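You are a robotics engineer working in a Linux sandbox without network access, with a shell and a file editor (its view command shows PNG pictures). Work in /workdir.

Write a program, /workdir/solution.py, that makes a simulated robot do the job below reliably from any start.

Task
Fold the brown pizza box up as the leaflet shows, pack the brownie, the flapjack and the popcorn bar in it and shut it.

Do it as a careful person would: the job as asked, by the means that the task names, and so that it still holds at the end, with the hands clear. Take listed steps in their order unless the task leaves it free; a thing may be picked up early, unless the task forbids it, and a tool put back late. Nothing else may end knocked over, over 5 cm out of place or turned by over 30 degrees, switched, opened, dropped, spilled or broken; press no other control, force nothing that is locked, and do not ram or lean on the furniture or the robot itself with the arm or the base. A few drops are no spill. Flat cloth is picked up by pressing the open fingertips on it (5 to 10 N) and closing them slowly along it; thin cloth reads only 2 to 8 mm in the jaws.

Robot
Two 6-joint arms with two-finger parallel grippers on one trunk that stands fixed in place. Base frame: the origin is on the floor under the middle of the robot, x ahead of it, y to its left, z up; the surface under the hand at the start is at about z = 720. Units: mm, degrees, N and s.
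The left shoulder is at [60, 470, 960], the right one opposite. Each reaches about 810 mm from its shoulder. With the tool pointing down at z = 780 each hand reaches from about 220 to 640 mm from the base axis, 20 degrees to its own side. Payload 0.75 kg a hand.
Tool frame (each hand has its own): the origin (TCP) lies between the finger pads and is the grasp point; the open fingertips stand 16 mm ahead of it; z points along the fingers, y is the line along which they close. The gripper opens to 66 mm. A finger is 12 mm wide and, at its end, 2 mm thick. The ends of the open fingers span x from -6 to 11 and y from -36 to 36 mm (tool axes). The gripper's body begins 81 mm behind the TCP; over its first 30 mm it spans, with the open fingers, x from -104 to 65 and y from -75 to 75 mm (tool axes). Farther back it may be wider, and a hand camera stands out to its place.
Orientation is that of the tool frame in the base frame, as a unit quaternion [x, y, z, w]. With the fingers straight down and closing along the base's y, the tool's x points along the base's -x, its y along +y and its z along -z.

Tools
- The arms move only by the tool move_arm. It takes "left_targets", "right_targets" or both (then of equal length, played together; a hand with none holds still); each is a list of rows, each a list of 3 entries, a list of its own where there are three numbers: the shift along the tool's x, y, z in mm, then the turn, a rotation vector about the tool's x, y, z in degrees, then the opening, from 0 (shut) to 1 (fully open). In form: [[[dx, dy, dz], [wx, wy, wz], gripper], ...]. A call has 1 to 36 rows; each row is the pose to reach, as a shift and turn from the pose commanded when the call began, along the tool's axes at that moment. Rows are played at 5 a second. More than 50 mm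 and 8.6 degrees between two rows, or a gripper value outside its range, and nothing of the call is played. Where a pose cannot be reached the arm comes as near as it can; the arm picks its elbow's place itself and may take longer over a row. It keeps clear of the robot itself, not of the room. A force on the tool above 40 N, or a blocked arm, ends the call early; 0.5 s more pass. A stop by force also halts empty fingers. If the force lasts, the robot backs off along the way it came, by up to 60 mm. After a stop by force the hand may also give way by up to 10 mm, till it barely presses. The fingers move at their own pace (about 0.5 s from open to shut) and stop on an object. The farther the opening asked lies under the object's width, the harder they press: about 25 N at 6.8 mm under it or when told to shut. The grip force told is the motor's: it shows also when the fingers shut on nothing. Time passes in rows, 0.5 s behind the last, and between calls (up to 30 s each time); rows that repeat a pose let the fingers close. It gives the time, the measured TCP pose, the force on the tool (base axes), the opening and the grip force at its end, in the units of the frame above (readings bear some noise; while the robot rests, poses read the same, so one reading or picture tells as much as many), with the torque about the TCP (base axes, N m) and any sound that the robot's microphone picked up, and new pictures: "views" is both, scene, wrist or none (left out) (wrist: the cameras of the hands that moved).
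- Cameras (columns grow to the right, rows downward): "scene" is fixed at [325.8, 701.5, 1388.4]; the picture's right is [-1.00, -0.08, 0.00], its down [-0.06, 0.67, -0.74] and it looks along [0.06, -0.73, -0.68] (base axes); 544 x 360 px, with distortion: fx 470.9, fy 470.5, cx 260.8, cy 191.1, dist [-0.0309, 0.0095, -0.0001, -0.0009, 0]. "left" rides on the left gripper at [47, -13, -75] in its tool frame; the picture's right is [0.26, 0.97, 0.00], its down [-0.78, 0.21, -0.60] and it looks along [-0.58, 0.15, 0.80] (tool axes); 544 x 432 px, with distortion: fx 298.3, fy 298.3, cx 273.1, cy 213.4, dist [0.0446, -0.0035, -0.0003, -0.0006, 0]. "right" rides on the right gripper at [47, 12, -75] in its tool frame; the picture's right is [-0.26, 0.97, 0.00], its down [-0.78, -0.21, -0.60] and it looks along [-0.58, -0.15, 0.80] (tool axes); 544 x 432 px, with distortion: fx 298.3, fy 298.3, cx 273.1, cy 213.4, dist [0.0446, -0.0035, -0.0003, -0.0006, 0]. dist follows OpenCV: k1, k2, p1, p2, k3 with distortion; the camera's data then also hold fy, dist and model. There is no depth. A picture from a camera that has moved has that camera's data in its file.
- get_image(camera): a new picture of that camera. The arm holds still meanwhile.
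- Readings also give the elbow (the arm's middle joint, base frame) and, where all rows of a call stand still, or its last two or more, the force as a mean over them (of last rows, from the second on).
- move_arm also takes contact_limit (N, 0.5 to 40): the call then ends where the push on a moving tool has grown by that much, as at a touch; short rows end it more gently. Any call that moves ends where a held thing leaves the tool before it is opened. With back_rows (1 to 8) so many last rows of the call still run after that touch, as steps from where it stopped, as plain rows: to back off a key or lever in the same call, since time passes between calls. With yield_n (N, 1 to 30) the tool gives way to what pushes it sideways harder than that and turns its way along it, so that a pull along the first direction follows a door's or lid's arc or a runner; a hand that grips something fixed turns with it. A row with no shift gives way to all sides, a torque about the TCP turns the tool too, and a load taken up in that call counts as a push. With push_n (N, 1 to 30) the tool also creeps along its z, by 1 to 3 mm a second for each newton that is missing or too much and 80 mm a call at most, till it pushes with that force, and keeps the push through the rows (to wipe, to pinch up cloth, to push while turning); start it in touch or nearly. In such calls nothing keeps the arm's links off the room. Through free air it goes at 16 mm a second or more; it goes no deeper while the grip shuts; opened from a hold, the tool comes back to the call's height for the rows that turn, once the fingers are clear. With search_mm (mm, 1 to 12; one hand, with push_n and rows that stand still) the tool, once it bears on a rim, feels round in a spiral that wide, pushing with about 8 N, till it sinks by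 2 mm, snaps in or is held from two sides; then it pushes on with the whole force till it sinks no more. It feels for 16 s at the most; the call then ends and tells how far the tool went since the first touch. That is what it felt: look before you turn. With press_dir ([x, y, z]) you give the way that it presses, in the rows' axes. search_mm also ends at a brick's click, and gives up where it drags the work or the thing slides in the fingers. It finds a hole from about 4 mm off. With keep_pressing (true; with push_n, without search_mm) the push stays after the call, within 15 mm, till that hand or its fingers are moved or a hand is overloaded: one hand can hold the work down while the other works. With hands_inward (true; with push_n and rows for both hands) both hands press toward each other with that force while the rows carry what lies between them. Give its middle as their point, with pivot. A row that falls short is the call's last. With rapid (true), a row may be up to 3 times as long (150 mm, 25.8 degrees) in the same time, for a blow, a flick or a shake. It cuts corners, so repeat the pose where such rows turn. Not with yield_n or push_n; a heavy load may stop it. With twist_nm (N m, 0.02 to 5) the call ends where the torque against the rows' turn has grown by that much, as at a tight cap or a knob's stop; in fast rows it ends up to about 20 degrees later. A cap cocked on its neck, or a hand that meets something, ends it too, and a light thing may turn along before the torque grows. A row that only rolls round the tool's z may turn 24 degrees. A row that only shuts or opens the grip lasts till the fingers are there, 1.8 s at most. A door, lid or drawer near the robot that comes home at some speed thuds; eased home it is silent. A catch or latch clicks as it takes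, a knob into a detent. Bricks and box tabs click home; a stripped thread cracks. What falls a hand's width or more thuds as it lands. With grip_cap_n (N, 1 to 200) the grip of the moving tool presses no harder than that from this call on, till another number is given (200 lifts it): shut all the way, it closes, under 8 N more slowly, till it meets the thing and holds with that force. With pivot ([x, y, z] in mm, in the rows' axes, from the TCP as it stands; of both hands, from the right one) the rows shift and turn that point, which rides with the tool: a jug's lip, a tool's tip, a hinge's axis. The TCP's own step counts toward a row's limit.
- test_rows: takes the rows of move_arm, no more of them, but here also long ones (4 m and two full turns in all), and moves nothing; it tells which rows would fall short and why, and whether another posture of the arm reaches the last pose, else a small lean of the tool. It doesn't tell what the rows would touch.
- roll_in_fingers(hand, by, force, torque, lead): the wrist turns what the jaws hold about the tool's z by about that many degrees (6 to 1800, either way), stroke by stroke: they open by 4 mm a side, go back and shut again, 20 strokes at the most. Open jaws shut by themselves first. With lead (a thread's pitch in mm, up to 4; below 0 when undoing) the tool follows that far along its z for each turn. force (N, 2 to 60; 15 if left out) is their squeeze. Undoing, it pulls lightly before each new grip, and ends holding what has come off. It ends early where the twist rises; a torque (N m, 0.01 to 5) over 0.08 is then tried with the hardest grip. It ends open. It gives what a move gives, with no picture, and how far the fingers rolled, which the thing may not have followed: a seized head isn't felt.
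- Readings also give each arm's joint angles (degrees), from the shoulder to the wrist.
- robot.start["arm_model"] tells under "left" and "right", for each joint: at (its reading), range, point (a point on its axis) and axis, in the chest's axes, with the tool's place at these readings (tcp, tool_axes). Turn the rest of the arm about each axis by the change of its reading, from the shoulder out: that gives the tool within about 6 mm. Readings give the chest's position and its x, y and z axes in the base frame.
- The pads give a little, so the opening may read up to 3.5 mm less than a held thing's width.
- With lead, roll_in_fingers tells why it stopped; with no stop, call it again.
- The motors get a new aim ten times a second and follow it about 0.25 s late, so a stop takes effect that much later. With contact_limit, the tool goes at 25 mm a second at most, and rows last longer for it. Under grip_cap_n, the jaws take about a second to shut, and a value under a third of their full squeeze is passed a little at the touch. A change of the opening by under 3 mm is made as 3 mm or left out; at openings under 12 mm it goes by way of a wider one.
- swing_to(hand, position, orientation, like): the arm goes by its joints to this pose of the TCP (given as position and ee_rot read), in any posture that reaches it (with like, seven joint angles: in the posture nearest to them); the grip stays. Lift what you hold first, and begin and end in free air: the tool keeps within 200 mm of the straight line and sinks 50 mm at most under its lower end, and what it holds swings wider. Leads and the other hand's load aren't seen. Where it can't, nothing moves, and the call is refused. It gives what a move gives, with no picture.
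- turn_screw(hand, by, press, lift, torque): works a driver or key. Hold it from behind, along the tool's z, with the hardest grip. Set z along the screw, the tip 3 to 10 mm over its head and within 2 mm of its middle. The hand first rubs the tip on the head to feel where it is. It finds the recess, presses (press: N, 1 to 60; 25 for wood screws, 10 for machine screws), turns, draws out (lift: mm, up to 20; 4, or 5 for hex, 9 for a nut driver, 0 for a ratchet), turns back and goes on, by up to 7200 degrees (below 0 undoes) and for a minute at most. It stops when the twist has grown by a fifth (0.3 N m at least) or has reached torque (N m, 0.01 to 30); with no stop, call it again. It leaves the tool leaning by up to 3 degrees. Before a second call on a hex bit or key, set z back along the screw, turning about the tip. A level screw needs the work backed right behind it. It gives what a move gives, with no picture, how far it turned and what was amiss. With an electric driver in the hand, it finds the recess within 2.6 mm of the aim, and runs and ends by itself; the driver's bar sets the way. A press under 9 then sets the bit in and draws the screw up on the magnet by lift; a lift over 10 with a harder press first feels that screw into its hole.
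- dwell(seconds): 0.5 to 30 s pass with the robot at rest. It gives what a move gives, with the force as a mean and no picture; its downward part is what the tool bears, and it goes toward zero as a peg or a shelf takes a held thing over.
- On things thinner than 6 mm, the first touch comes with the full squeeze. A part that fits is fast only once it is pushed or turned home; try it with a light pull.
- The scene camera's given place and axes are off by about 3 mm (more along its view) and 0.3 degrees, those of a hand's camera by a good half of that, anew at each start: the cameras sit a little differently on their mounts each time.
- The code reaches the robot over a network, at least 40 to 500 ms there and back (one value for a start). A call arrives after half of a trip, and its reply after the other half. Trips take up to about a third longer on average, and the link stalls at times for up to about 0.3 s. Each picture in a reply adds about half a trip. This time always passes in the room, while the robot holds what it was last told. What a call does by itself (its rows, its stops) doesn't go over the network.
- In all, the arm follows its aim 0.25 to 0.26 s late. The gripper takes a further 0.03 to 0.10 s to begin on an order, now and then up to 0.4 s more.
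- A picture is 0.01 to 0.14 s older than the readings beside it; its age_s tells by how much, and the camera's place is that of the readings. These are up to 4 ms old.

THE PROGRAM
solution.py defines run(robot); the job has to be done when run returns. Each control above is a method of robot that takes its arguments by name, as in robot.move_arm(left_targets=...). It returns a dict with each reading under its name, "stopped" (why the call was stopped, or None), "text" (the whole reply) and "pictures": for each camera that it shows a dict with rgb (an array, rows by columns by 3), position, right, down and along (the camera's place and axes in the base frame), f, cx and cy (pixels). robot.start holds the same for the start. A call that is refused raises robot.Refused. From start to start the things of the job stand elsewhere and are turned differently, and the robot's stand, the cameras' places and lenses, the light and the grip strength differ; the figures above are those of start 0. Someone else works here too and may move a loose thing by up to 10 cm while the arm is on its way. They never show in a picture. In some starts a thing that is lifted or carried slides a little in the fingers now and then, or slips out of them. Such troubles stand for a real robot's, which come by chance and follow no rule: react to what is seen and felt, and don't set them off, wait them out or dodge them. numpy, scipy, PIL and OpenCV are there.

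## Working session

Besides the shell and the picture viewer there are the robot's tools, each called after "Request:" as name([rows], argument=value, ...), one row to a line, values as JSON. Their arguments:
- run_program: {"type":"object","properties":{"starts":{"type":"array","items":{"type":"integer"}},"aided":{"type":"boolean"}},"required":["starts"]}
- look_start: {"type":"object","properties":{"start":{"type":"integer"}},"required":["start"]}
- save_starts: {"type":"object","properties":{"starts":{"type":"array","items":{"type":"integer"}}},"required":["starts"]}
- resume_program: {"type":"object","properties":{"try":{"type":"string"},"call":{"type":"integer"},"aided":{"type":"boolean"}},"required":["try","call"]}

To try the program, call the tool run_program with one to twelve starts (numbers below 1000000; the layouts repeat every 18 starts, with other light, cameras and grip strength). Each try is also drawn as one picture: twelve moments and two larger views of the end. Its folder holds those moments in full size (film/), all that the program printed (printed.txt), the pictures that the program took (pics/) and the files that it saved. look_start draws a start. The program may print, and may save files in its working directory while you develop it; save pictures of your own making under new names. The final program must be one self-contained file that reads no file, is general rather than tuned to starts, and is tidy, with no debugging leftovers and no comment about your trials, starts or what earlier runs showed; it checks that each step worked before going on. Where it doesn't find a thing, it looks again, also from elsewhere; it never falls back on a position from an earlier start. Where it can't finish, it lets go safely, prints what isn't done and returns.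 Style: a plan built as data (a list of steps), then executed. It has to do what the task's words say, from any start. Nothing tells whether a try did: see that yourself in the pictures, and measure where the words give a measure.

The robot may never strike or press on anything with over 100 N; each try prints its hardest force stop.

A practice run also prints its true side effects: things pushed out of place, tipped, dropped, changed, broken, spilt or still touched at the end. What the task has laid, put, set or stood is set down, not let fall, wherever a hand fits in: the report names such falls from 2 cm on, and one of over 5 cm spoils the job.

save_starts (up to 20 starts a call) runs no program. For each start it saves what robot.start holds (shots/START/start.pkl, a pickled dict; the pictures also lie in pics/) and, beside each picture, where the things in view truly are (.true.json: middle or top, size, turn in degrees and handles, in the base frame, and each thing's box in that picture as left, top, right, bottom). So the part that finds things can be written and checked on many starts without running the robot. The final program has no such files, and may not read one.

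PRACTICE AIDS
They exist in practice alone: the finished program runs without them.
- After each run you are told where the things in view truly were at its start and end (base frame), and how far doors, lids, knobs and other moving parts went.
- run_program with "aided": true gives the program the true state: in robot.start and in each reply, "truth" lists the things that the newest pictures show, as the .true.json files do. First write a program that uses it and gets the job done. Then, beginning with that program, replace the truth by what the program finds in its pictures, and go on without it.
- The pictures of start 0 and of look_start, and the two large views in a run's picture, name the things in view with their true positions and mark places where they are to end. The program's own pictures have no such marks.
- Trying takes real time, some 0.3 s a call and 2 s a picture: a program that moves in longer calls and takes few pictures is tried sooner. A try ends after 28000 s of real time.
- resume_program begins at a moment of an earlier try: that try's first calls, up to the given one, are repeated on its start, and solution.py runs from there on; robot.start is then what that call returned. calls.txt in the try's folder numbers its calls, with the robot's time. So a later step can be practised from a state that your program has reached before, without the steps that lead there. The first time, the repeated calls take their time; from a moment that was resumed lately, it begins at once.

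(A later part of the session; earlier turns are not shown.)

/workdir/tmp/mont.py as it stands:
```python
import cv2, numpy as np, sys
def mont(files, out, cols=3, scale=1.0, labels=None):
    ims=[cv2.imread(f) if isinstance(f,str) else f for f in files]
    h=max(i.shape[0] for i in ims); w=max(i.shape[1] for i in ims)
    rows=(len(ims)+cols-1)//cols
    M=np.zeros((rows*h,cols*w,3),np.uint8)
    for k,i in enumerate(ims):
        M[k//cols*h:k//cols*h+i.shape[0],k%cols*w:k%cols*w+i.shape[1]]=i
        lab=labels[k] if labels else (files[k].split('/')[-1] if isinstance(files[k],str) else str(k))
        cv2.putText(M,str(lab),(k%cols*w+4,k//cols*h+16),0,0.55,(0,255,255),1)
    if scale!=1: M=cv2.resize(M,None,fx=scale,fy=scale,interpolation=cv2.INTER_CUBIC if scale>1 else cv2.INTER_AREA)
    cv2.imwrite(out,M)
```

```bash
cd /workdir; cat src/p2_box.py src/p3_view.py src/p4_track.py src/p4b_things.py
```

```text
# ----------------------------------------------------------- the box's shape
# Box frame: origin on the table under the middle of the bottom, u across the
# box, v toward the lid, z up. "near" is the side at +u, "far" the one at -u.

CARD = 3.0
SIDE_U, EAR_V, WALL_V, WALL = 86.5, 88.2, 91.6, 49.2
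LID_V, FLAP_V, WING_U, INNER_EDGE = 140.9, 313.8, 82.5, -192.7


def mirrored(half):
    return half + [(-u, v) for u, v in half[::-1]]


def panel_table():
    """Name, parent and outline of each panel; the outline's last side is its hinge."""
    rows = [
        ("bottom", None, mirrored([(SIDE_U, -WALL_V), (SIDE_U, WALL_V)])),
        ("front", "bottom", mirrored([(SIDE_U, -WALL_V), (SIDE_U, -140.6)])),
        ("top", "front", mirrored([(83.0, -140.6), (83.0, -147.5)])),
        ("inner", "top", mirrored([(82.5, -147.5), (82.5, INNER_EDGE)])),
        ("back", "bottom", mirrored([(SIDE_U, WALL_V), (SIDE_U, LID_V)])),
        ("lid", "back", mirrored([(WING_U, LID_V), (WING_U, FLAP_V)])),
        ("flap", "lid", mirrored([(76.0, FLAP_V), (66.0, 352.5)])),
    ]
    for side, sign in (("near", 1), ("far", -1)):
        for name, parent, outline in (
                (" side", "bottom", [(SIDE_U, -EAR_V), (135.7, -EAR_V), (135.7, EAR_V), (SIDE_U, EAR_V)]),
                (" front ear", side + " side", [(88.8, -EAR_V), (88.8, -147), (123, -147), (134, -127), (134, -EAR_V)]),
                (" back ear", side + " side", [(88.8, EAR_V), (88.8, 143.6), (123, 143.6), (134, 124), (134, EAR_V)]),
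                (" wing", "lid", [(WING_U, 145), (100, 157), (112, 172), (121, 191), (121, 296), (WING_U, 310)])):
            rows.append((side + name, parent, [(sign * u, v) for u, v in outline]))
    return rows


class Panel:
    def __init__(self, name, parent, outline):
        self.name, self.parent = name, parent
        self.corners = np.array([(u, v, CARD / 2) for u, v in outline])
        outward = unit(np.cross(np.roll(self.corners, -1, 0) - self.corners, Z))
        self.outward = outward * np.sign(outward[0] @ (self.corners[0] - self.corners.mean(0)))
        self.axis = np.cross(Z, self.outward[-1])


PANELS = [Panel(*row) for row in panel_table()]
INDEX = {panel.name: i for i, panel in enumerate(PANELS)}
PARENT = np.array([INDEX.get(panel.parent, 0) for panel in PANELS])
CARRIES = np.linalg.matrix_power(np.eye(len(PANELS)) + np.eye(len(PANELS))[PARENT].T, 3) > 0
SLOTS = [((sign * 30, v), (sign * 66, v), out) for sign in (1, -1) for v, out in ((-87.0, Y), (-82.2, -Y))]


class Box:
    """The box's place (x, y, yaw) followed by the angle of each hinge."""
    SIZE = 2 + len(PANELS)

    def __init__(self, state):
        self.state = np.array(state, float)
        self.yaw = self.state[2]
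        self.origin, self.axes = vec(*self.state[:2], TABLE_Z), turn(Z, self.yaw)
        rots, shifts = [self.axes], [self.origin]
        for panel, parent, angle in zip(PANELS[1:], PARENT[1:], self.state[3:]):
            rots.append(rots[parent] @ turn(panel.axis, angle))
            shifts.append(shifts[parent] + (rots[parent] - rots[-1]) @ panel.corners[0])
        self.rots, self.shifts = np.array(rots), np.array(shifts)

    def __getitem__(self, name):
        return self.state[2 + INDEX[name]]

    def folded(self, angles):
        state = self.state.copy()
        for name, angle in angles.items():
            state[2 + INDEX[name]] = angle
        return Box(state)

    def to_base(self, point):
        return self.origin + np.asarray(point, float) @ self.axes.T

    def to_box(self, point):
        return (point - self.origin) @ self.axes

    def on_panel(self, name, u, v, above=0.0):
        """Where the blank's point (u, v) now lies, in the box frame."""
        i = INDEX[name]
        return self.to_box(self.rots[i] @ vec(u, v, CARD / 2 + above) + self.shifts[i])

    def corners(self, name):
        i = INDEX[name]
        return PANELS[i].corners @ self.rots[i].T + self.shifts[i]

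    def hides(self, eye, points, panels=(True,) * len(PANELS)):
        """Which of the points lie behind one of these panels, seen from the eye."""
        hidden = np.zeros(len(points), bool)
        distance = np.linalg.norm(points - eye, axis=1)
        for panel, rot, shift in compress(zip(PANELS, self.rots, self.shifts), panels):
            start, ends = (eye - shift) @ rot, (points - shift) @ rot
            share = (CARD / 2 - start[2]) / (ends[:, 2] - start[2] + 1e-9)
            hits = start + share[:, None] * (ends - start)
            inside = (((hits[:, None] - panel.corners) * panel.outward).sum(2) < 1.0).all(1)
            hidden |= inside & (share > 0) & ((1 - share) * distance > 0) & (abs(ends[:, 2] - CARD / 2) > CARD)
        return hidden


class Strokes:
    """The box's cut edges and creases, divided into short straight strokes."""
    LENGTH, SAMPLES = 17.0, 9

    def __init__(self):
        sides = [(0, vec(*a, CARD / 2), vec(*b, CARD / 2), out, False) for a, b, out in SLOTS]
        for i, panel in enumerate(PANELS):
            children = [child for child in PANELS if child.parent == panel.name]
            for k, (a, b, out) in enumerate(zip(panel.corners, np.roll(panel.corners, -1, 0), panel.outward)):
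                if not any(child.outward[-1] @ out < -0.999 for child in children):
                    sides.append((i, a, b, out, k == len(panel.corners) - 1))
        rows = []
        for i, a, b, out, crease in sides:
            count = round(np.linalg.norm(b - a) / self.LENGTH)
            for k in range(count):
                shares = (k + np.linspace(0.08, 0.92, self.SAMPLES)) / count
                rows.append((i, a + shares[:, None] * (b - a), out, crease))
        self.panel, self.points, self.outward, self.crease = map(np.array, zip(*rows))

    def seen_from(self, box, eye):
        """Both rims of each stroke in its panel's frame, and which strokes show as dark lines."""
        sight = np.einsum("nij,ni->nj", box.rots[self.panel], eye - box.shifts[self.panel]) - self.points.mean(1)
        face = np.sign(sight[:, 2])
        cut_shows = ((sight * self.outward).sum(1) > 0) & ~self.crease
        bend = np.r_[0, box.state[3:]][self.panel]
        inset = np.where(self.crease & (face > 0), np.tan(np.radians(np.clip(bend, 0, 120)) / 2), 0)
        upper = self.points + (CARD / 2 * (face[:, None] * Z - inset[:, None] * self.outward))[:, None]
        lower = upper - (CARD * face * cut_shows)[:, None, None] * Z
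        return np.stack([upper, lower], 1), self.crease & (abs(bend) < 25)

    def place(self, box, rims, chosen):
        panel = self.panel[chosen]
        return np.einsum("nij,nabj->nabi", box.rots[panel], rims[chosen]) + box.shifts[panel][:, None, None]


STROKES = Strokes()


# ----------------------------------------------------------------- pictures

TIP = vec(3.5, 0, 16.7)


def block(xs, ys, zs):
    return np.array([(x, y, z) for x in xs for y in ys for z in zs], float)


def finger_shape(sign, opening):
    sections = (((-1.5, 9), (0, 2), 16), ((-24, 21), (5, 27), -38), ((-30, 21), (5, 27), -72))
    return np.vstack([block(xs, [sign * (opening / 2 + y) for y in ys], [z]) for xs, ys, z in sections])


def hand_shapes(opening):
    """Convex pieces of a hand in its tool frame, the two fingers first."""
    return [finger_shape(1, opening), finger_shape(-1, opening), block((-40, 24), (-76, 76), (-72, -100)),
            block((-50, 22), (-26, 26), (-100, -215)), block((-112, -45), (-24, 24), (-92, -145)),
            block((20, 66), (-24, 24), (-68, -98))]


class View:
    """One picture with its camera's place, and how strongly lines show in it."""

    def __init__(self, name, reply):
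        picture = reply["pictures"][name]
        self.name, self.rgb = name, np.asarray(picture["rgb"], np.uint8)
        self.lens = np.array([[picture["f"], 0, picture["cx"]],
                              [0, picture.get("fy", picture["f"]), picture["cy"]], [0, 0, 1]])
        self.distortion = np.array(picture.get("dist", np.zeros(5)), float)
        self.eye = np.array(picture["position"], float)
        self.axes = spin(rotvec(np.column_stack([picture[key] for key in ("right", "down", "along")])))
        self.joints = {hand: read_joints(reply, hand) for hand in HANDS}
        self.opening = {hand: reply[hand + "_grip_width"] for hand in HANDS}
        pos, rot = forward(name, self.joints[name]) if name in HANDS else (np.zeros(3), np.eye(3))
        self.mount = (self.eye - pos) @ rot, rot.T @ self.axes
        self.clear, self.charts = np.ones(self.rgb.shape[:2], np.uint8), {}
        self.filter()

    def filter(self):
        red, green, blue = np.log(self.rgb.astype(np.float32) + 8).transpose(2, 0, 1)
        light = (red + green + blue) / 3
        slopes = []
        for channel, blur, least in ((light, 1.1, 2e-3), (green - blue, 1.6, 7e-4), (red - green, 1.6, 5e-4)):
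            down, across = np.gradient(cv2.GaussianBlur(channel, (0, 0), blur))
            noise = max(1.5 * min(np.median(abs(across)), np.median(abs(down))), least)
            slopes.append((across / noise, down / noise))
        self.slopes = [np.dstack(part).astype(np.float32) for part in zip(*slopes)]
        self.bends = []
        for blur in (1.6, 3.2):
            down, across = np.gradient(cv2.GaussianBlur(light, (0, 0), blur))
            bend = np.dstack([np.gradient(across, axis=1), np.gradient(across, axis=0), np.gradient(down, axis=0)])
            self.bends.append((bend * blur ** 2 / 0.003).astype(np.float32))

    def project(self, points):
        local = (points - self.eye) @ self.axes
        x, y = np.moveaxis(local[..., :2] / np.maximum(local[..., 2:], 1.0), -1, 0)
        k1, k2, p1, p2 = self.distortion[:4]
        r = np.minimum(x * x + y * y, 2.5)
        gain = 1 + k1 * r + k2 * r * r + np.clip(2 * (p1 * y + p2 * x), -0.01, 0.01)
        return np.stack([x * gain + p2 * r, y * gain + p1 * r], -1) * self.lens.diagonal()[:2] + self.lens[:2, 2]

    def cover(self, shapes):
        """Marks the pixels as unusable that these convex shapes may hide."""
        self.clear[:] = 1
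        for shape in shapes:
            depth = (shape - self.eye) @ self.axes[:, 2] - 8
            ahead = depth > 0
            cuts = [a + (b - a) * da / (da - db) for a, da in zip(shape[ahead], depth[ahead])
                    for b, db in zip(shape[~ahead], depth[~ahead])]
            if ahead.any():
                pixels = np.clip(self.project(np.array([*shape[ahead], *cuts])), -2e4, 2e4)
                cv2.fillConvexPoly(self.clear, cv2.convexHull(pixels.astype(np.int32)), 0)
        self.clear = cv2.erode(self.clear, np.ones((11, 11), np.uint8), borderValue=0)

    @staticmethod
    def sample(image, pixels):
        flat = pixels.reshape(-1, 2).astype(np.float32)
        grid = np.resize(flat, (len(flat) // 512 + 1, 512, 2))
        values = cv2.remap(image, grid, None, cv2.INTER_LINEAR).reshape(-1, *image.shape[2:])
        return values[:len(flat)].reshape(pixels.shape[:-1] + image.shape[2:])

    def strength(self, pixels, dark):
        """How far strokes (..., rim, sample, 2) stand out of the noise; nan where they are covered."""
        along = pixels[..., 0, -1, :] - pixels[..., 0, 0, :]
        ny, nx = np.moveaxis(unit(along) * (1, -1), -1, 0)
        across, down = (self.sample(slope, pixels).mean(-2) for slope in self.slopes)
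        step = np.linalg.norm(across * nx[..., None, None] + down * ny[..., None, None], axis=-1)
        fine, coarse = (self.sample(bend, pixels[..., 0, :, :]).mean(-2) for bend in self.bends)
        share = np.clip(np.linalg.norm(along, axis=-1) / 12 - 0.7, 0, 1)[..., None]
        valley = ((fine + share * (coarse - fine)) * np.stack([nx * nx, 2 * nx * ny, ny * ny], -1)).sum(-1)
        usable = self.sample(self.clear, pixels[..., 0, ::4, :]).all(-1)
        return np.where(usable, np.where(dark, np.maximum(valley, 0), np.sqrt(step).mean(-1) ** 2), np.nan)

    def offsets(self, pixels, dark, reach):
        """For each stroke its normal, the way along that to the line in the picture, and a weight."""
        normal = stroke_normals(pixels)
        ways = np.linspace(-1, 1, 41) * np.maximum(2.5 * reach, 4)[:, None]
        shifted = pixels[:, None] + (ways[..., None] * normal[:, None])[:, :, None, None]
        level = self.strength(shifted, dark[:, None])
        before, here, after = level[:, :-2], level[:, 1:-1], level[:, 2:]
        merit = np.where((here >= before) & (here > after), conviction(here) * here ** 0.25, 0)
        best = (merit * np.exp(-0.5 * (ways[:, 1:-1] / np.maximum(1.3 * reach, 2)[:, None]) ** 2)).argmax(1)
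        rows = np.arange(len(best))
        a, b, c = before[rows, best], here[rows, best], after[rows, best]
        way = ways[rows, best + 1] + (ways[:, 1] - ways[:, 0]) * 0.5 * (a - c) / (a - 2 * b + c - 1e-9)
        found = merit[rows, best] > 0
        return normal, np.where(found, way, 0), np.where(found, conviction(b), 0)

    def peaks(self, pixels, dark):
        """From 0 to 1: how surely a line lies right on each stroke."""
        ways = vec(-5, -3.5, 3.5, 5, -1, 0, 1)[:, None] * stroke_normals(pixels)[:, None]
        level = np.nan_to_num(self.strength(pixels[:, None] + ways[:, :, None, None], dark[:, None]))
        return conviction(np.maximum(level[:, 4:].max(1) - 0.5 * level[:, :4].mean(1), 0))

    def chart(self, tolerance):
        """For twelve directions, at half size: how much likelier a line runs near a pixel than around it."""
        if not self.charts:
            small = cv2.resize(np.dstack([*self.slopes, self.bends[0]]), None, fx=0.5, fy=0.5)
            layers = []
            for nx, ny in ((-sin(angle), cos(angle)) for angle in range(0, 180, 15)):
                brush = cv2.warpAffine(np.ones((1, 7), np.float32), np.array([[ny, nx, 3 - 3 * ny], [-nx, ny, 3 + 3 * nx]]), (7, 7))
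                mix = block_diag(np.kron([[nx], [ny]], np.eye(3)), [[nx * nx], [2 * nx * ny], [ny * ny]])
                lines = cv2.filter2D(small @ mix.astype(np.float32), -1, brush / brush.sum())
                level = np.maximum(np.sqrt((lines * lines) @ np.float32([1, 1, 1, 0])), lines[..., 3])
                layers.append(conviction(np.maximum(level - 0.7 * cv2.blur(level, (7, 7)), 0) * 1.3))
            self.charts[0] = np.array(layers) * self.clear[::2, ::2]
        if tolerance not in self.charts:
            size, clear = 2 * tolerance - 1, self.clear[::2, ::2].astype(np.float32)
            near = [cv2.GaussianBlur(cv2.dilate(layer, np.ones((size, size))), (0, 0), 0.3 + 0.4 * tolerance) * clear
                    for layer in self.charts[0]]
            around = cv2.blur(clear, (41, 41)) + 1e-3
            self.charts[tolerance] = np.array([(layer - cv2.blur(layer, (41, 41)) / around - 0.1) * clear for layer in near])
        return self.charts[tolerance]

    def evidence(self, ends, slack):
        """What the chart says for short lines (..., 2, 3), which may lie off by `slack` mm."""
        pixels = self.project(ends).astype(np.float32)
< truncated lines 278-318 >
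        normals, ways, weights = view.offsets(view.project(points), np.zeros(len(points), bool),
                                              np.full(len(points), reach))
        rates, step = -pixel_rates(view, points.mean((1, 2)), normals), np.zeros(3)
        for _ in range(4):
            trust = weights / (1 + ((ways - rates @ step) / (0.5 * reach)) ** 2)
            step = np.linalg.solve((rates.T * trust) @ rates + np.eye(3) / 9, rates.T @ (trust * ways) - shift / 9)
        shift += step
    view.slopes = slopes
    return given + shift, view.axes


def arm_shapes(hand, q, opening):
    """Convex pieces of a whole arm in the base frame, the two fingers first."""
    pos, rot, points, axes = chain(hand, q)
    shapes = [pos + shape @ rot.T for shape in hand_shapes(opening)]
    for a, b in ((points[1], points[2]), (points[2], points[3])):
        along = unit(b - a)
        frame = np.array([along, axes[1], np.cross(along, axes[1])])
        shapes.append(a + block((-35, np.linalg.norm(b - a) + 20), (-45, 45), (-35, 35)) @ frame)
    return shapes


def joint_error_spread(hand):
    """The readings of the joints are off by some degrees, yet the fingertips by a few mm only."""
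    q = inverse(hand, vec(380, 0.3 * SHOULDER[hand][1], 800), np.diag([-1.0, 1, -1]))
    rates = np.radians(jacobian(hand, q)[:3]) / 7.0
    return np.linalg.inv(np.diag(vec(1.2, 1.2, 2, 3, 3, 4) ** -2) + rates.T @ rates)


class Tracker:
    """Estimates the box's state together with the errors of the arms' and cameras' readings."""
    BOX = slice(0, Box.SIZE)
    PART = {name: slice(Box.SIZE + 6 * k, Box.SIZE + 6 * k + 6) for k, name in enumerate((*HANDS, "scene"))}
    PLAY, GOOD = vec(1.0, 1.0, 1.0, 0.3, 0.3, 0.3), 0.68
    WOBBLE = np.array([1.0 if panel.name in ("back", "lid", "top", "inner") else 3.5 for panel in PANELS[1:]])

    def __init__(self, mounts):
        self.mounts = mounts
        self.spread = block_diag(np.eye(Box.SIZE) * 0.01, *map(joint_error_spread, HANDS),
                                 np.diag(vec(3, 3, 4, 0.3, 0.3, 0.3) ** 2))
        self.state = np.zeros(len(self.spread))
        self.play = {hand: np.zeros(6) for hand in HANDS}
        self.screens = []

    @property
    def box(self):
        return Box(self.state[self.BOX])

    def expect(self, box, doubt):
        """Takes the box to be about in this state; a doubt of zero keeps what is known."""
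        self.state[self.BOX] = box.state
        for i in np.flatnonzero(doubt):
            self.spread[i, i] += doubt[i] ** 2

    def true_joints(self, hand, q, state=None):
        return q + np.radians((self.state if state is None else state)[self.PART[hand]])

    def aim(self, view, state=None, play=None):
        """Puts the view's camera in its true place; gives a point and its twist per unit of each error."""
        state = self.state if state is None else state
        per_degree = np.diag([1, 1, 1, *[np.radians(1)] * 3])
        if view.name in HANDS:
            play = self.play[view.name] if play is None else play
            q = self.true_joints(view.name, view.joints[view.name], state)
            pos, rot = forward(view.name, q)
            pos, rot = pos + play[:3], spin(np.radians(play[3:])) @ rot
            view.eye, view.axes = pos + rot @ self.mounts[view.name][0], rot @ self.mounts[view.name][1]
            return pos, np.hstack([np.radians(jacobian(view.name, q)), per_degree])
        error = state[self.PART["scene"]]
        view.eye, view.axes = view.mount[0] + error[:3], spin(np.radians(error[3:])) @ view.mount[1]
        return view.eye, np.hstack([per_degree, np.zeros((6, 6))])

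    def prepare(self, view):
        self.aim(view, play=np.zeros(6))
        shapes = list(self.screens)
        for hand in HANDS:
            pieces = arm_shapes(hand, self.true_joints(hand, view.joints[hand]), view.opening[hand])
            shapes += pieces[:2] if hand == view.name else pieces
        view.cover(shapes)
        return view

    @staticmethod
    def strokes_in(view, box, panels=None):
        """The strokes that the view shows: their numbers, middles and pixels, and which are dark lines."""
        rims, dark = STROKES.seen_from(box, view.eye)
        chosen = np.arange(len(dark)) if panels is None else np.flatnonzero(panels[STROKES.panel])
        points = STROKES.place(box, rims, chosen)
        pixels, middles = view.project(points), points[:, 0].mean(1)
        shown = view.sample(view.clear, pixels[:, 0, ::4]).all(1) & ((middles - view.eye) @ view.axes[:, 2] > 30)
        shown &= np.linalg.norm(pixels[:, 0, -1] - pixels[:, 0, 0], axis=1) > 2.5
        shown[shown] = ~box.hides(view.eye, middles[shown])
        return chosen[shown], middles[shown], pixels[shown], dark[chosen[shown]]

    @staticmethod
    def box_rates(box, chosen, middles, rates):
        """Pixels that each stroke moves for each unit of the box's state."""
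        columns = [rates[:, 0], rates[:, 1], np.cross(middles - box.origin, rates)[:, 2] * np.radians(1)]
        for i, panel in enumerate(PANELS[1:], 1):
            moment = np.cross(middles - box.corners(panel.name)[0], rates) @ box.rots[i] @ panel.axis
            columns.append(moment * np.radians(1) * CARRIES[i, STROKES.panel[chosen]])
        return np.stack(columns, 1)

    def refine(self, views, rounds=9, panels=None, unknown_place=False):
        """Draws the model onto the pictures' lines, searching ever nearer as the doubt shrinks."""
        known = len(self.state)
        prior = np.r_[self.state, np.zeros(6 * len(views))]
        window = np.diag(np.r_[np.zeros(known), np.tile(self.PLAY ** 2, len(views))])
        window[:known, :known] = self.spread
        firmness = np.linalg.inv(window + np.diag(np.arange(len(prior)) < 3) * 1e4 * unknown_place)
        state = prior.copy()
        for _ in range(rounds):
            box, parts = Box(state[self.BOX]), []
            for k, view in enumerate(views):
                own = np.arange(known + 6 * k, known + 6 * k + 6)
                centre, twists = self.aim(view, state, state[own])
                chosen, middles, pixels, dark = self.strokes_in(view, box, panels)
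                if len(chosen) == 0:
                    continue
                rates = pixel_rates(view, middles, stroke_normals(pixels))
                jac = np.zeros((len(chosen), len(state)))
                jac[:, self.BOX] = self.box_rates(box, chosen, middles, rates)
                jac[:, np.r_[self.PART[view.name], own]] = -np.hstack([rates, np.cross(middles - centre, rates)]) @ twists
                noise = np.hypot(0.7, 0.5 * np.linalg.norm(rates, axis=1))
                reach = np.minimum(np.sqrt(((jac @ window) * jac).sum(1) + noise ** 2), 14)
                parts.append((jac, noise, reach, *view.offsets(pixels, dark, reach)[1:]))
            if not parts:
                return
            jac, noise, reach, ways, weights = map(np.concatenate, zip(*parts))
            step = np.zeros(len(state))
            for narrow in (1.5, 1.0, 0.7, 0.5, 0.4):
                width = np.maximum(narrow * reach, 1.7 * noise)
                trust = 0.4 * weights / noise ** 2 / (1 + ((ways - jac @ step) / width) ** 2) ** 2
                spread = np.linalg.inv(firmness + (jac.T * (trust * 1.7 * noise / width)) @ jac)
                step = spread @ (jac.T @ (trust * 1.7 * noise / width * ways) + firmness @ (prior - state))
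            state += step
            window = 0.4 * window + 0.6 * spread
        self.state, self.spread = state[:known], spread[:known, :known]
        for view, play in zip(views, state[known:].reshape(-1, 6)):
            self.play[view.name] = play
            self.aim(view)

    def support(self, views, box, panels=None):
        """The conviction of each of the box's strokes that the views should show."""
        found = [np.zeros(0)]
        for view in views:
            chosen, _, pixels, dark = self.strokes_in(view, box, panels)
            if len(chosen):
                found.append(view.peaks(pixels, dark))
        return np.concatenate(found)

    def likely_places(self, views, panels, slid):
        """The places within `slid` mm at which these panels' strokes meet the most lines."""
        box, step = self.box, max(slid / 22, 2)
        shifts = np.arange(-(slid // step), slid // step + 1) * step
        places = box.state[:3] + block(shifts, shifts, shifts[abs(shifts) <= 0.62 * slid] / 2)
        scores = np.zeros(len(places))
        for view in views:
            rims = STROKES.place(box, STROKES.seen_from(box, view.eye)[0], panels[STROKES.panel])[:, 0, ::8]
            scores += place_scores(view, box.to_box(rims[~box.hides(view.eye, rims.mean(1))]), places, step)
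        return [Box(np.r_[place, box.state[3:]]) for place in best_apart(places, scores, (1, 1, 2), 2.2 * step, 3)]

    def likely_fold(self, views, ranges):
        """The box with these hinges as far through their ranges as meets the most lines."""
        moved = CARRIES[[INDEX[name] for name in ranges]].any(0)
        low, high = np.array(list(ranges.values()), float).T
        lever = 190 if moved[INDEX["lid"]] else 80 if moved[INDEX["front"]] else 55
        boxes = [self.box.folded(dict(zip(ranges, angles)))
                 for angles in np.linspace(low, high, int(np.radians((high - low).sum()) * lever / 2) + 2)]
        scores = np.zeros(len(boxes))
        for view in views:
            rims = np.array([STROKES.place(box, STROKES.seen_from(box, view.eye)[0], moved[STROKES.panel])[:, 0, ::8]
                             for box in boxes])
            hidden = boxes[0].hides(view.eye, rims.mean(2).reshape(-1, 3), ~moved).reshape(len(boxes), -1)
            scores += (view.evidence(rims, 2) * ~hidden).sum(1)
        return boxes[scores.argmax()], scores.max()

    def locate(self, views, ranges, slid):
        """Finds the box within `slid` mm and its hinges within their ranges; gives how well it fits."""
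        loose = np.array([panel.name in ranges for panel in PANELS])
        fixed = ~CARRIES[loose].any(0)
        wobble = (abs(self.box.state[3:]) > 2) * self.WOBBLE * (1 if slid > 5 else 0.2)
        before, best = (self.state, self.spread, dict(self.play)), (-np.inf,)
        for box in self.likely_places(views, fixed, slid) if slid > 5 else [self.box]:
            self.state, self.spread = before[0].copy(), before[1].copy()
            self.expect(box, np.r_[min(slid, 2.5) * vec(1, 1, 0.4), wobble])
            if ranges:
                known = self.spread
                self.refine(views, 3, fixed, slid > 5)
                for names in [ranges] * (len(ranges) > 1) + [[name] for name in ranges]:
                    self.state[self.BOX] = self.likely_fold(views, {name: ranges[name] for name in names})[0].state
                self.state[Box.SIZE:], self.spread = before[0][Box.SIZE:], known
                self.expect(self.box, np.r_[0, 0, 3 * loose])
            self.refine(views, 6, unknown_place=slid > 5)
            support = self.support(views, self.box)
            best = max(best, ((support - 0.4).sum(), support.sum() / (len(support) + 5), self.state, self.spread),
                       key=lambda found: found[0])
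            if best[1] > self.GOOD:
                break
        _, fit, self.state, self.spread = best
        return fit


def place_scores(view, lines, places, slack):
    """The view's evidence for a thing with these short lines, in each place (x, y, yaw) on the table."""
    scores = np.zeros(len(places))
    for yaw in np.unique(places[:, 2]):
        which = places[:, 2] == yaw
        origins = places[which] * (1, 1, 0) + TABLE_Z * Z
        scores[which] = view.evidence(origins[:, None, None] + lines @ turn(Z, yaw).T, slack).sum(1)
    return scores


def best_apart(places, scores, weights, apart, count):
    picked, scores = [], scores.copy()
    for _ in range(count):
        picked.append(places[scores.argmax()])
        scores[np.linalg.norm((places - picked[-1]) * weights, axis=1) < apart] = -np.inf
    return picked


def blank_candidates(view, count=3):
    """Likely places (x, y, yaw) of the flat blank, from its creases and edges in a plan of the table."""
    scale, half = 2.5, 200
    centre = view.eye + view.axes[:, 2] * (TABLE_Z + CARD - view.eye[2]) / view.axes[2, 2]
    grid = np.dstack([*np.meshgrid(*[np.arange(-half, half) * scale] * 2), np.zeros((2 * half, 2 * half))])
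    light = cv2.GaussianBlur(np.log(view.rgb.astype(np.float32).mean(2) + 8), (0, 0), 1.0)
    light[view.clear == 0] = np.nan
    corner = vec(-145, -205)
    patterns = np.zeros((2, 2, 230, 116), np.float32)
    for points, outward, crease in zip(STROKES.points, STROKES.outward, STROKES.crease):
        slit = abs(abs(points[0, 0]) - SIDE_U) < 3
        if abs(outward).max() > 0.99:
            ends = np.round((points[[0, -1], :2] - corner) / scale).astype(int)
            cv2.line(patterns[int(abs(outward[1]) > 0.5), int(crease or slit)], *ends.tolist(), 1)
    found = []
    for yaw in range(0, 180, 3):
        plan = view.sample(np.pad(light, ((0, 1), (0, 1))), view.project(centre + grid @ turn(Z, yaw).T))
        plan[plan < 1] = np.nan
        scores = [0, 0]
        for axis in (0, 1):
            smooth = cv2.GaussianBlur(plan, (0, 0), sigmaX=(0.8, 2.5)[axis], sigmaY=(2.5, 0.8)[axis])
            slope = np.gradient(smooth, axis=1 - axis)
            lines = (0.5 * np.minimum(abs(slope) / 0.015, 1), np.clip(np.gradient(slope, axis=1 - axis) / 0.01, 0, 1))
            for line, pattern in zip(lines, patterns[axis]):
                line = np.nan_to_num(line - np.nanmean(line)).astype(np.float32)
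                pattern = cv2.GaussianBlur(pattern, (0, 0), 1.2) - cv2.GaussianBlur(pattern, (0, 0), 5)
                for flip in (0, 1):
                    scores[flip] += cv2.matchTemplate(np.rot90(line, 2 * flip).copy(), pattern, cv2.TM_CCORR)
        for flip, score in enumerate(scores):
            _, best, _, at = cv2.minMaxLoc(score)
            place = centre + turn(Z, yaw + 180 * flip)[:, :2] @ ((np.array(at) - half + flip) * scale - corner)
            found.append((best, vec(*place[:2], yaw + 180 * flip)))
    picked = []
    for _, place in sorted(found, key=lambda item: -item[0]):
        if all(np.linalg.norm((place - other) * (1, 1, 3)) > 25 for other in picked):
            picked.append(place)
    return picked[:count]


# ------------------------------------------ the bars, the tray, the leaflet

BAR = vec(118, 38, 24)
BAR_NAMES = ("brownie", "flapjack", "popcorn bar")


class Bar:
    """A bar's frame: the origin in the middle of its foot, the first axis along it."""

    def __init__(self, origin, yaw):
        self.origin, self.yaw, self.axes = origin, yaw, turn(Z, yaw)
        self.corners = self.to_base(block((-0.5, 0.5), (-0.5, 0.5), (0, 1)) * BAR)
        self.top = self.corners[[1, 3, 7, 5]]

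    def to_base(self, point):
        return self.origin + np.asarray(point, float) @ self.axes.T
```

```bash
cd /workdir; sed -n 128,154p src/p3_view.py; sed -n 1,32p src/p4_track.py; cat dev/replay.py; cat tmp/base.py
```

```text
        if tolerance not in self.charts:
            size, clear = 2 * tolerance - 1, self.clear[::2, ::2].astype(np.float32)
            near = [cv2.GaussianBlur(cv2.dilate(layer, np.ones((size, size))), (0, 0), 0.3 + 0.4 * tolerance) * clear
                    for layer in self.charts[0]]
            around = cv2.blur(clear, (41, 41)) + 1e-3
            self.charts[tolerance] = np.array([(layer - cv2.blur(layer, (41, 41)) / around - 0.1) * clear for layer in near])
        return self.charts[tolerance]

    def evidence(self, ends, slack):
        """What the chart says for short lines (..., 2, 3), which may lie off by `slack` mm."""
        pixels = self.project(ends).astype(np.float32)
        scale = self.lens[0, 0] / np.linalg.norm(ends.reshape(-1, 3)[::7] - self.eye, axis=1).mean()
        chart = self.chart(int(np.clip(round(0.5 + slack * scale / 2), 1, 5)))
        along, middle = pixels[..., 1, :] - pixels[..., 0, :], (pixels[..., 1, :] + pixels[..., 0, :] + 1) / 4
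        direction = np.round(np.arctan2(along[..., 1], along[..., 0]) * 12 / np.pi).astype(int) % 12
        column, row = (np.clip(middle[..., k], 0, chart.shape[2 - k] - 1).astype(int) for k in (0, 1))
        return chart[direction, row, column]


def stroke_normals(pixels):
    return unit(pixels[:, 0, -1] - pixels[:, 0, 0])[:, ::-1] * (-1, 1)


def conviction(strength):
    return strength ** 3 / (strength ** 3 + 2.5 ** 3)


# ------------------------------------------- tracking the box and the arms

def fingertip_strokes(opening):
    """The outline of both fingertips as the hand's own camera sees it."""
    upper, lower = vec(8.0, opening / 2 + 0.2, 16.9), vec(-1.6, opening / 2 + 0.2, 16.3)
    lines = [(upper, lower - upper)]
    for k in range(3):
        for start, way in ((lower, vec(-0.37, 0.105, -1) * 9), (upper + 2.6 * Y, vec(0.2, 0.44, -1) * 9)):
            lines.append((start + k * way, way))
    points = np.array([start + np.linspace(0.15, 0.85, 9)[:, None] * way for start, way in lines])
    return np.stack([np.vstack([points, points * (1, -1, 1)])] * 2, 1)


def pixel_rates(view, points, normals):
    """Pixels along each normal for each mm that its point moves."""
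    return np.stack([((view.project(points + d) - view.project(points)) * normals).sum(1) for d in np.eye(3)], 1)


def measure_mount(view):
    """The hand camera's place in the tool frame, corrected by where the fingertips show."""
    given, view.axes = view.mount
    points, shift = fingertip_strokes(view.opening[view.name]), np.zeros(3)
    slopes, view.slopes = view.slopes, [slope / 6 for slope in view.slopes]
    for reach in (9, 7, 5, 3, 2, 1.5):
        view.eye = given + shift
        normals, ways, weights = view.offsets(view.project(points), np.zeros(len(points), bool),
                                              np.full(len(points), reach))
        rates, step = -pixel_rates(view, points.mean((1, 2)), normals), np.zeros(3)
        for _ in range(4):
            trust = weights / (1 + ((ways - rates @ step) / (0.5 * reach)) ** 2)
            step = np.linalg.solve((rates.T * trust) @ rates + np.eye(3) / 9, rates.T @ (trust * ways) - shift / 9)
        shift += step
# replay.py RUNGLOB [from to] : own tracking over the logged looks; prints looks that differ from the truth
exec(open('/workdir/tmp/base.py').read()); import os; np.set_printoptions(precision=1); cv2.setNumThreads(1)
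exec(os.environ.get('X',''))
ABB=lambda n:''.join(w[0] for w in n.split()).upper() if ' ' in n else n
SH={'front wall':'front','wall top':'top','inner wall':'inner','back wall':'back','lid':'lid','lid flap':'flap','right side':'near side','right front ear':'near front ear','right back ear':'near back ear','right lid wing':'near wing','left side':'far side','left front ear':'far front ear','left back ear':'far back ear','left lid wing':'far wing'}
def look_views(d,R,l,tr): return [tr.prepare(View([*R[n]['pictures']][0],{**R[l['base']],**withpics(d,R[n])})) for n in l['calls']]
def one(d):
    R=loadall(d+'/log.pkl'); L=loadall(d+'/looks.pkl'); a,b=map(int,sys.argv[2:4]) if len(sys.argv)>3 else (0,len(L)); out=[d[-12:]]; tr=Tracker(L[0]['mounts']); tr.state,tr.spread=[x.copy() for x in L[a]['prior']]; S=[]; ims=[]
    for k in range(a,b):
        l=L[k]; t=time.process_time()
        if k and abs(l['prior'][0][:3]-L[k-1]['post'][0][:3]).max()>.01: tr.state[:3]=l['prior'][0][:3]
        rg=dict(l['ranges'])
        for n in list(rg):
            if n.endswith('side') and rg[n][1]>100: rg.update({n[:-4]+e+' ear':(-45,3) for e in('front','back')})
            if n=='front': rg={h:(0,100) for h in Lock.HINGES}
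        vs=look_views(d,R,l,tr); fit=tr.locate(vs,rg,l['slid']); t=time.process_time()-t; B=tr.box
        fresh={SH[x['name'][16:]]:x['now'] for n in l['calls'] for x in R[n].get('truth',[]) if x['name'][16:] in SH}
        e=B.state[:3]-l['box']-l['bias']; bad={n:(B[n],x) for n,x in fresh.items() if abs(B[n]-x)>(5 if n in rg else 9) and n not in('top','inner')}
        if 'top' in fresh and 'inner' in fresh and abs(B['top']+B['inner']-fresh['top']-fresh['inner'])>5: bad['ti']=B['top']+B['inner'],fresh['top']+fresh['inner']
        lost=np.linalg.norm(e*(1,1,2))>4.5; S.append((fit,t,lost,bool(bad),np.linalg.norm(e[:2])))
        if lost or bad or fit<.55 or len(sys.argv)>3:
            sp=tr.support(vs,B,np.array([p.name in rg for p in PANELS])) if rg else np.zeros(0)
            out.append(f"{k} {l['tag']} {''.join(v.name[0] for v in vs)} fit{fit:.2f} e{e} "+' '.join(f"{ABB(n)}{'*'*(n in rg)} {x:.0f}/{y:.0f}" for n,(x,y) in bad.items())+(f' p{sp.mean():.2f}/{len(sp)}' if len(sp) else ''))
        if len(sys.argv)>3: ims+=[overlay(tr,v) for v in vs]
        if lost: tr.state,tr.spread=[x.copy() for x in l['post']]
        if lost or bad: tr.state[:Box.SIZE]=tr.box.folded(fresh).state
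    if ims: mont(ims,'/workdir/tmp/a.png',3,1)
    S=np.array(S); out[0]+=f' n{len(S)} fit {np.percentile(S[:,0],[2,10,50])*100} t{S[:,1].mean():.1f} lost{S[:,2].sum():.0f} bad{S[:,3].sum():.0f} e{np.median(S[:,4]):.1f}'
    return '\n  '.join(out)
if __name__=='__main__':
    import multiprocessing as mp
    for r in mp.Pool(2).imap(one,sorted(glob.glob(f'/workdir/runs/{sys.argv[1]}'))): print(r,flush=True)
import glob,pickle,sys,time
sys.path.insert(0,'/workdir/tmp')
for f in sorted(glob.glob('/workdir/src/p*.py')): exec(compile(open(f).read(),f,'exec'))
from mont import mont
np.set_printoptions(precision=2,suppress=True,linewidth=220)
def loadall(p):
    L=[]
    with open(p,'rb') as f:
        while 1:
            try: L.append(pickle.load(f))
            except EOFError: return L
CEN={'front wall':(0,-116.2),'wall top':(0,-144.2),'right side':(111.1,0),'left side':(-111.1,0),'inner wall':(0,-171.5),'back wall':(0,116.3),'lid':(0,227.4),'':(0,0),'left front ear':(-111,-117.6),'right front ear':(111,-117.6),'left back ear':(-111,115.85),'right back ear':(111,115.85)}
def flat_truth(things):
    T={t['name'][16:]:t for t in things if t['name'].startswith('brown p')}
    a=np.array([complex(*CEN[k]) for k in CEN if k in T]); b=np.array([complex(*T[k]['centre'][:2]) for k in CEN if k in T])
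    yaw=np.angle(((b-b.mean())*np.conj(a-a.mean())).sum()); t=b.mean()-a.mean()*np.exp(1j*yaw); return vec(t.real,t.imag,np.degrees(yaw)%360)
def overlay(tr,v,box=None,sc=1):
    im=cv2.resize((255*(v.rgb[...,::-1]/255)**.75).astype('uint8'),None,fx=sc,fy=sc,interpolation=cv2.INTER_CUBIC); ch,m,px,dark=tr.strokes_in(v,box or tr.box)
    if len(ch):
        for p,c in zip(px,v.peaks(px,dark)): cv2.line(im,*(((p[0,[2,-3]]+.5)*sc-.5)*16).astype(int).tolist(),(0,int(255*c),int(255*(1-c))),1,cv2.LINE_AA,4)
    return im
def rundir(n): return sorted(glob.glob(f'/workdir/runs/{n}*'))[-1]
def withpics(d,r):
    for c,p in r['pictures'].items(): p['rgb']=cv2.imread(glob.glob(f"{d}/{c}_{r['n']:03d}_*.jpg")[0])[...,::-1]
    return r
def tracker_at(r):
    t=Tracker(r['track'][2]); t.state=r['track'][0].copy(); t.spread=r['track'][1].astype(float); return t
```

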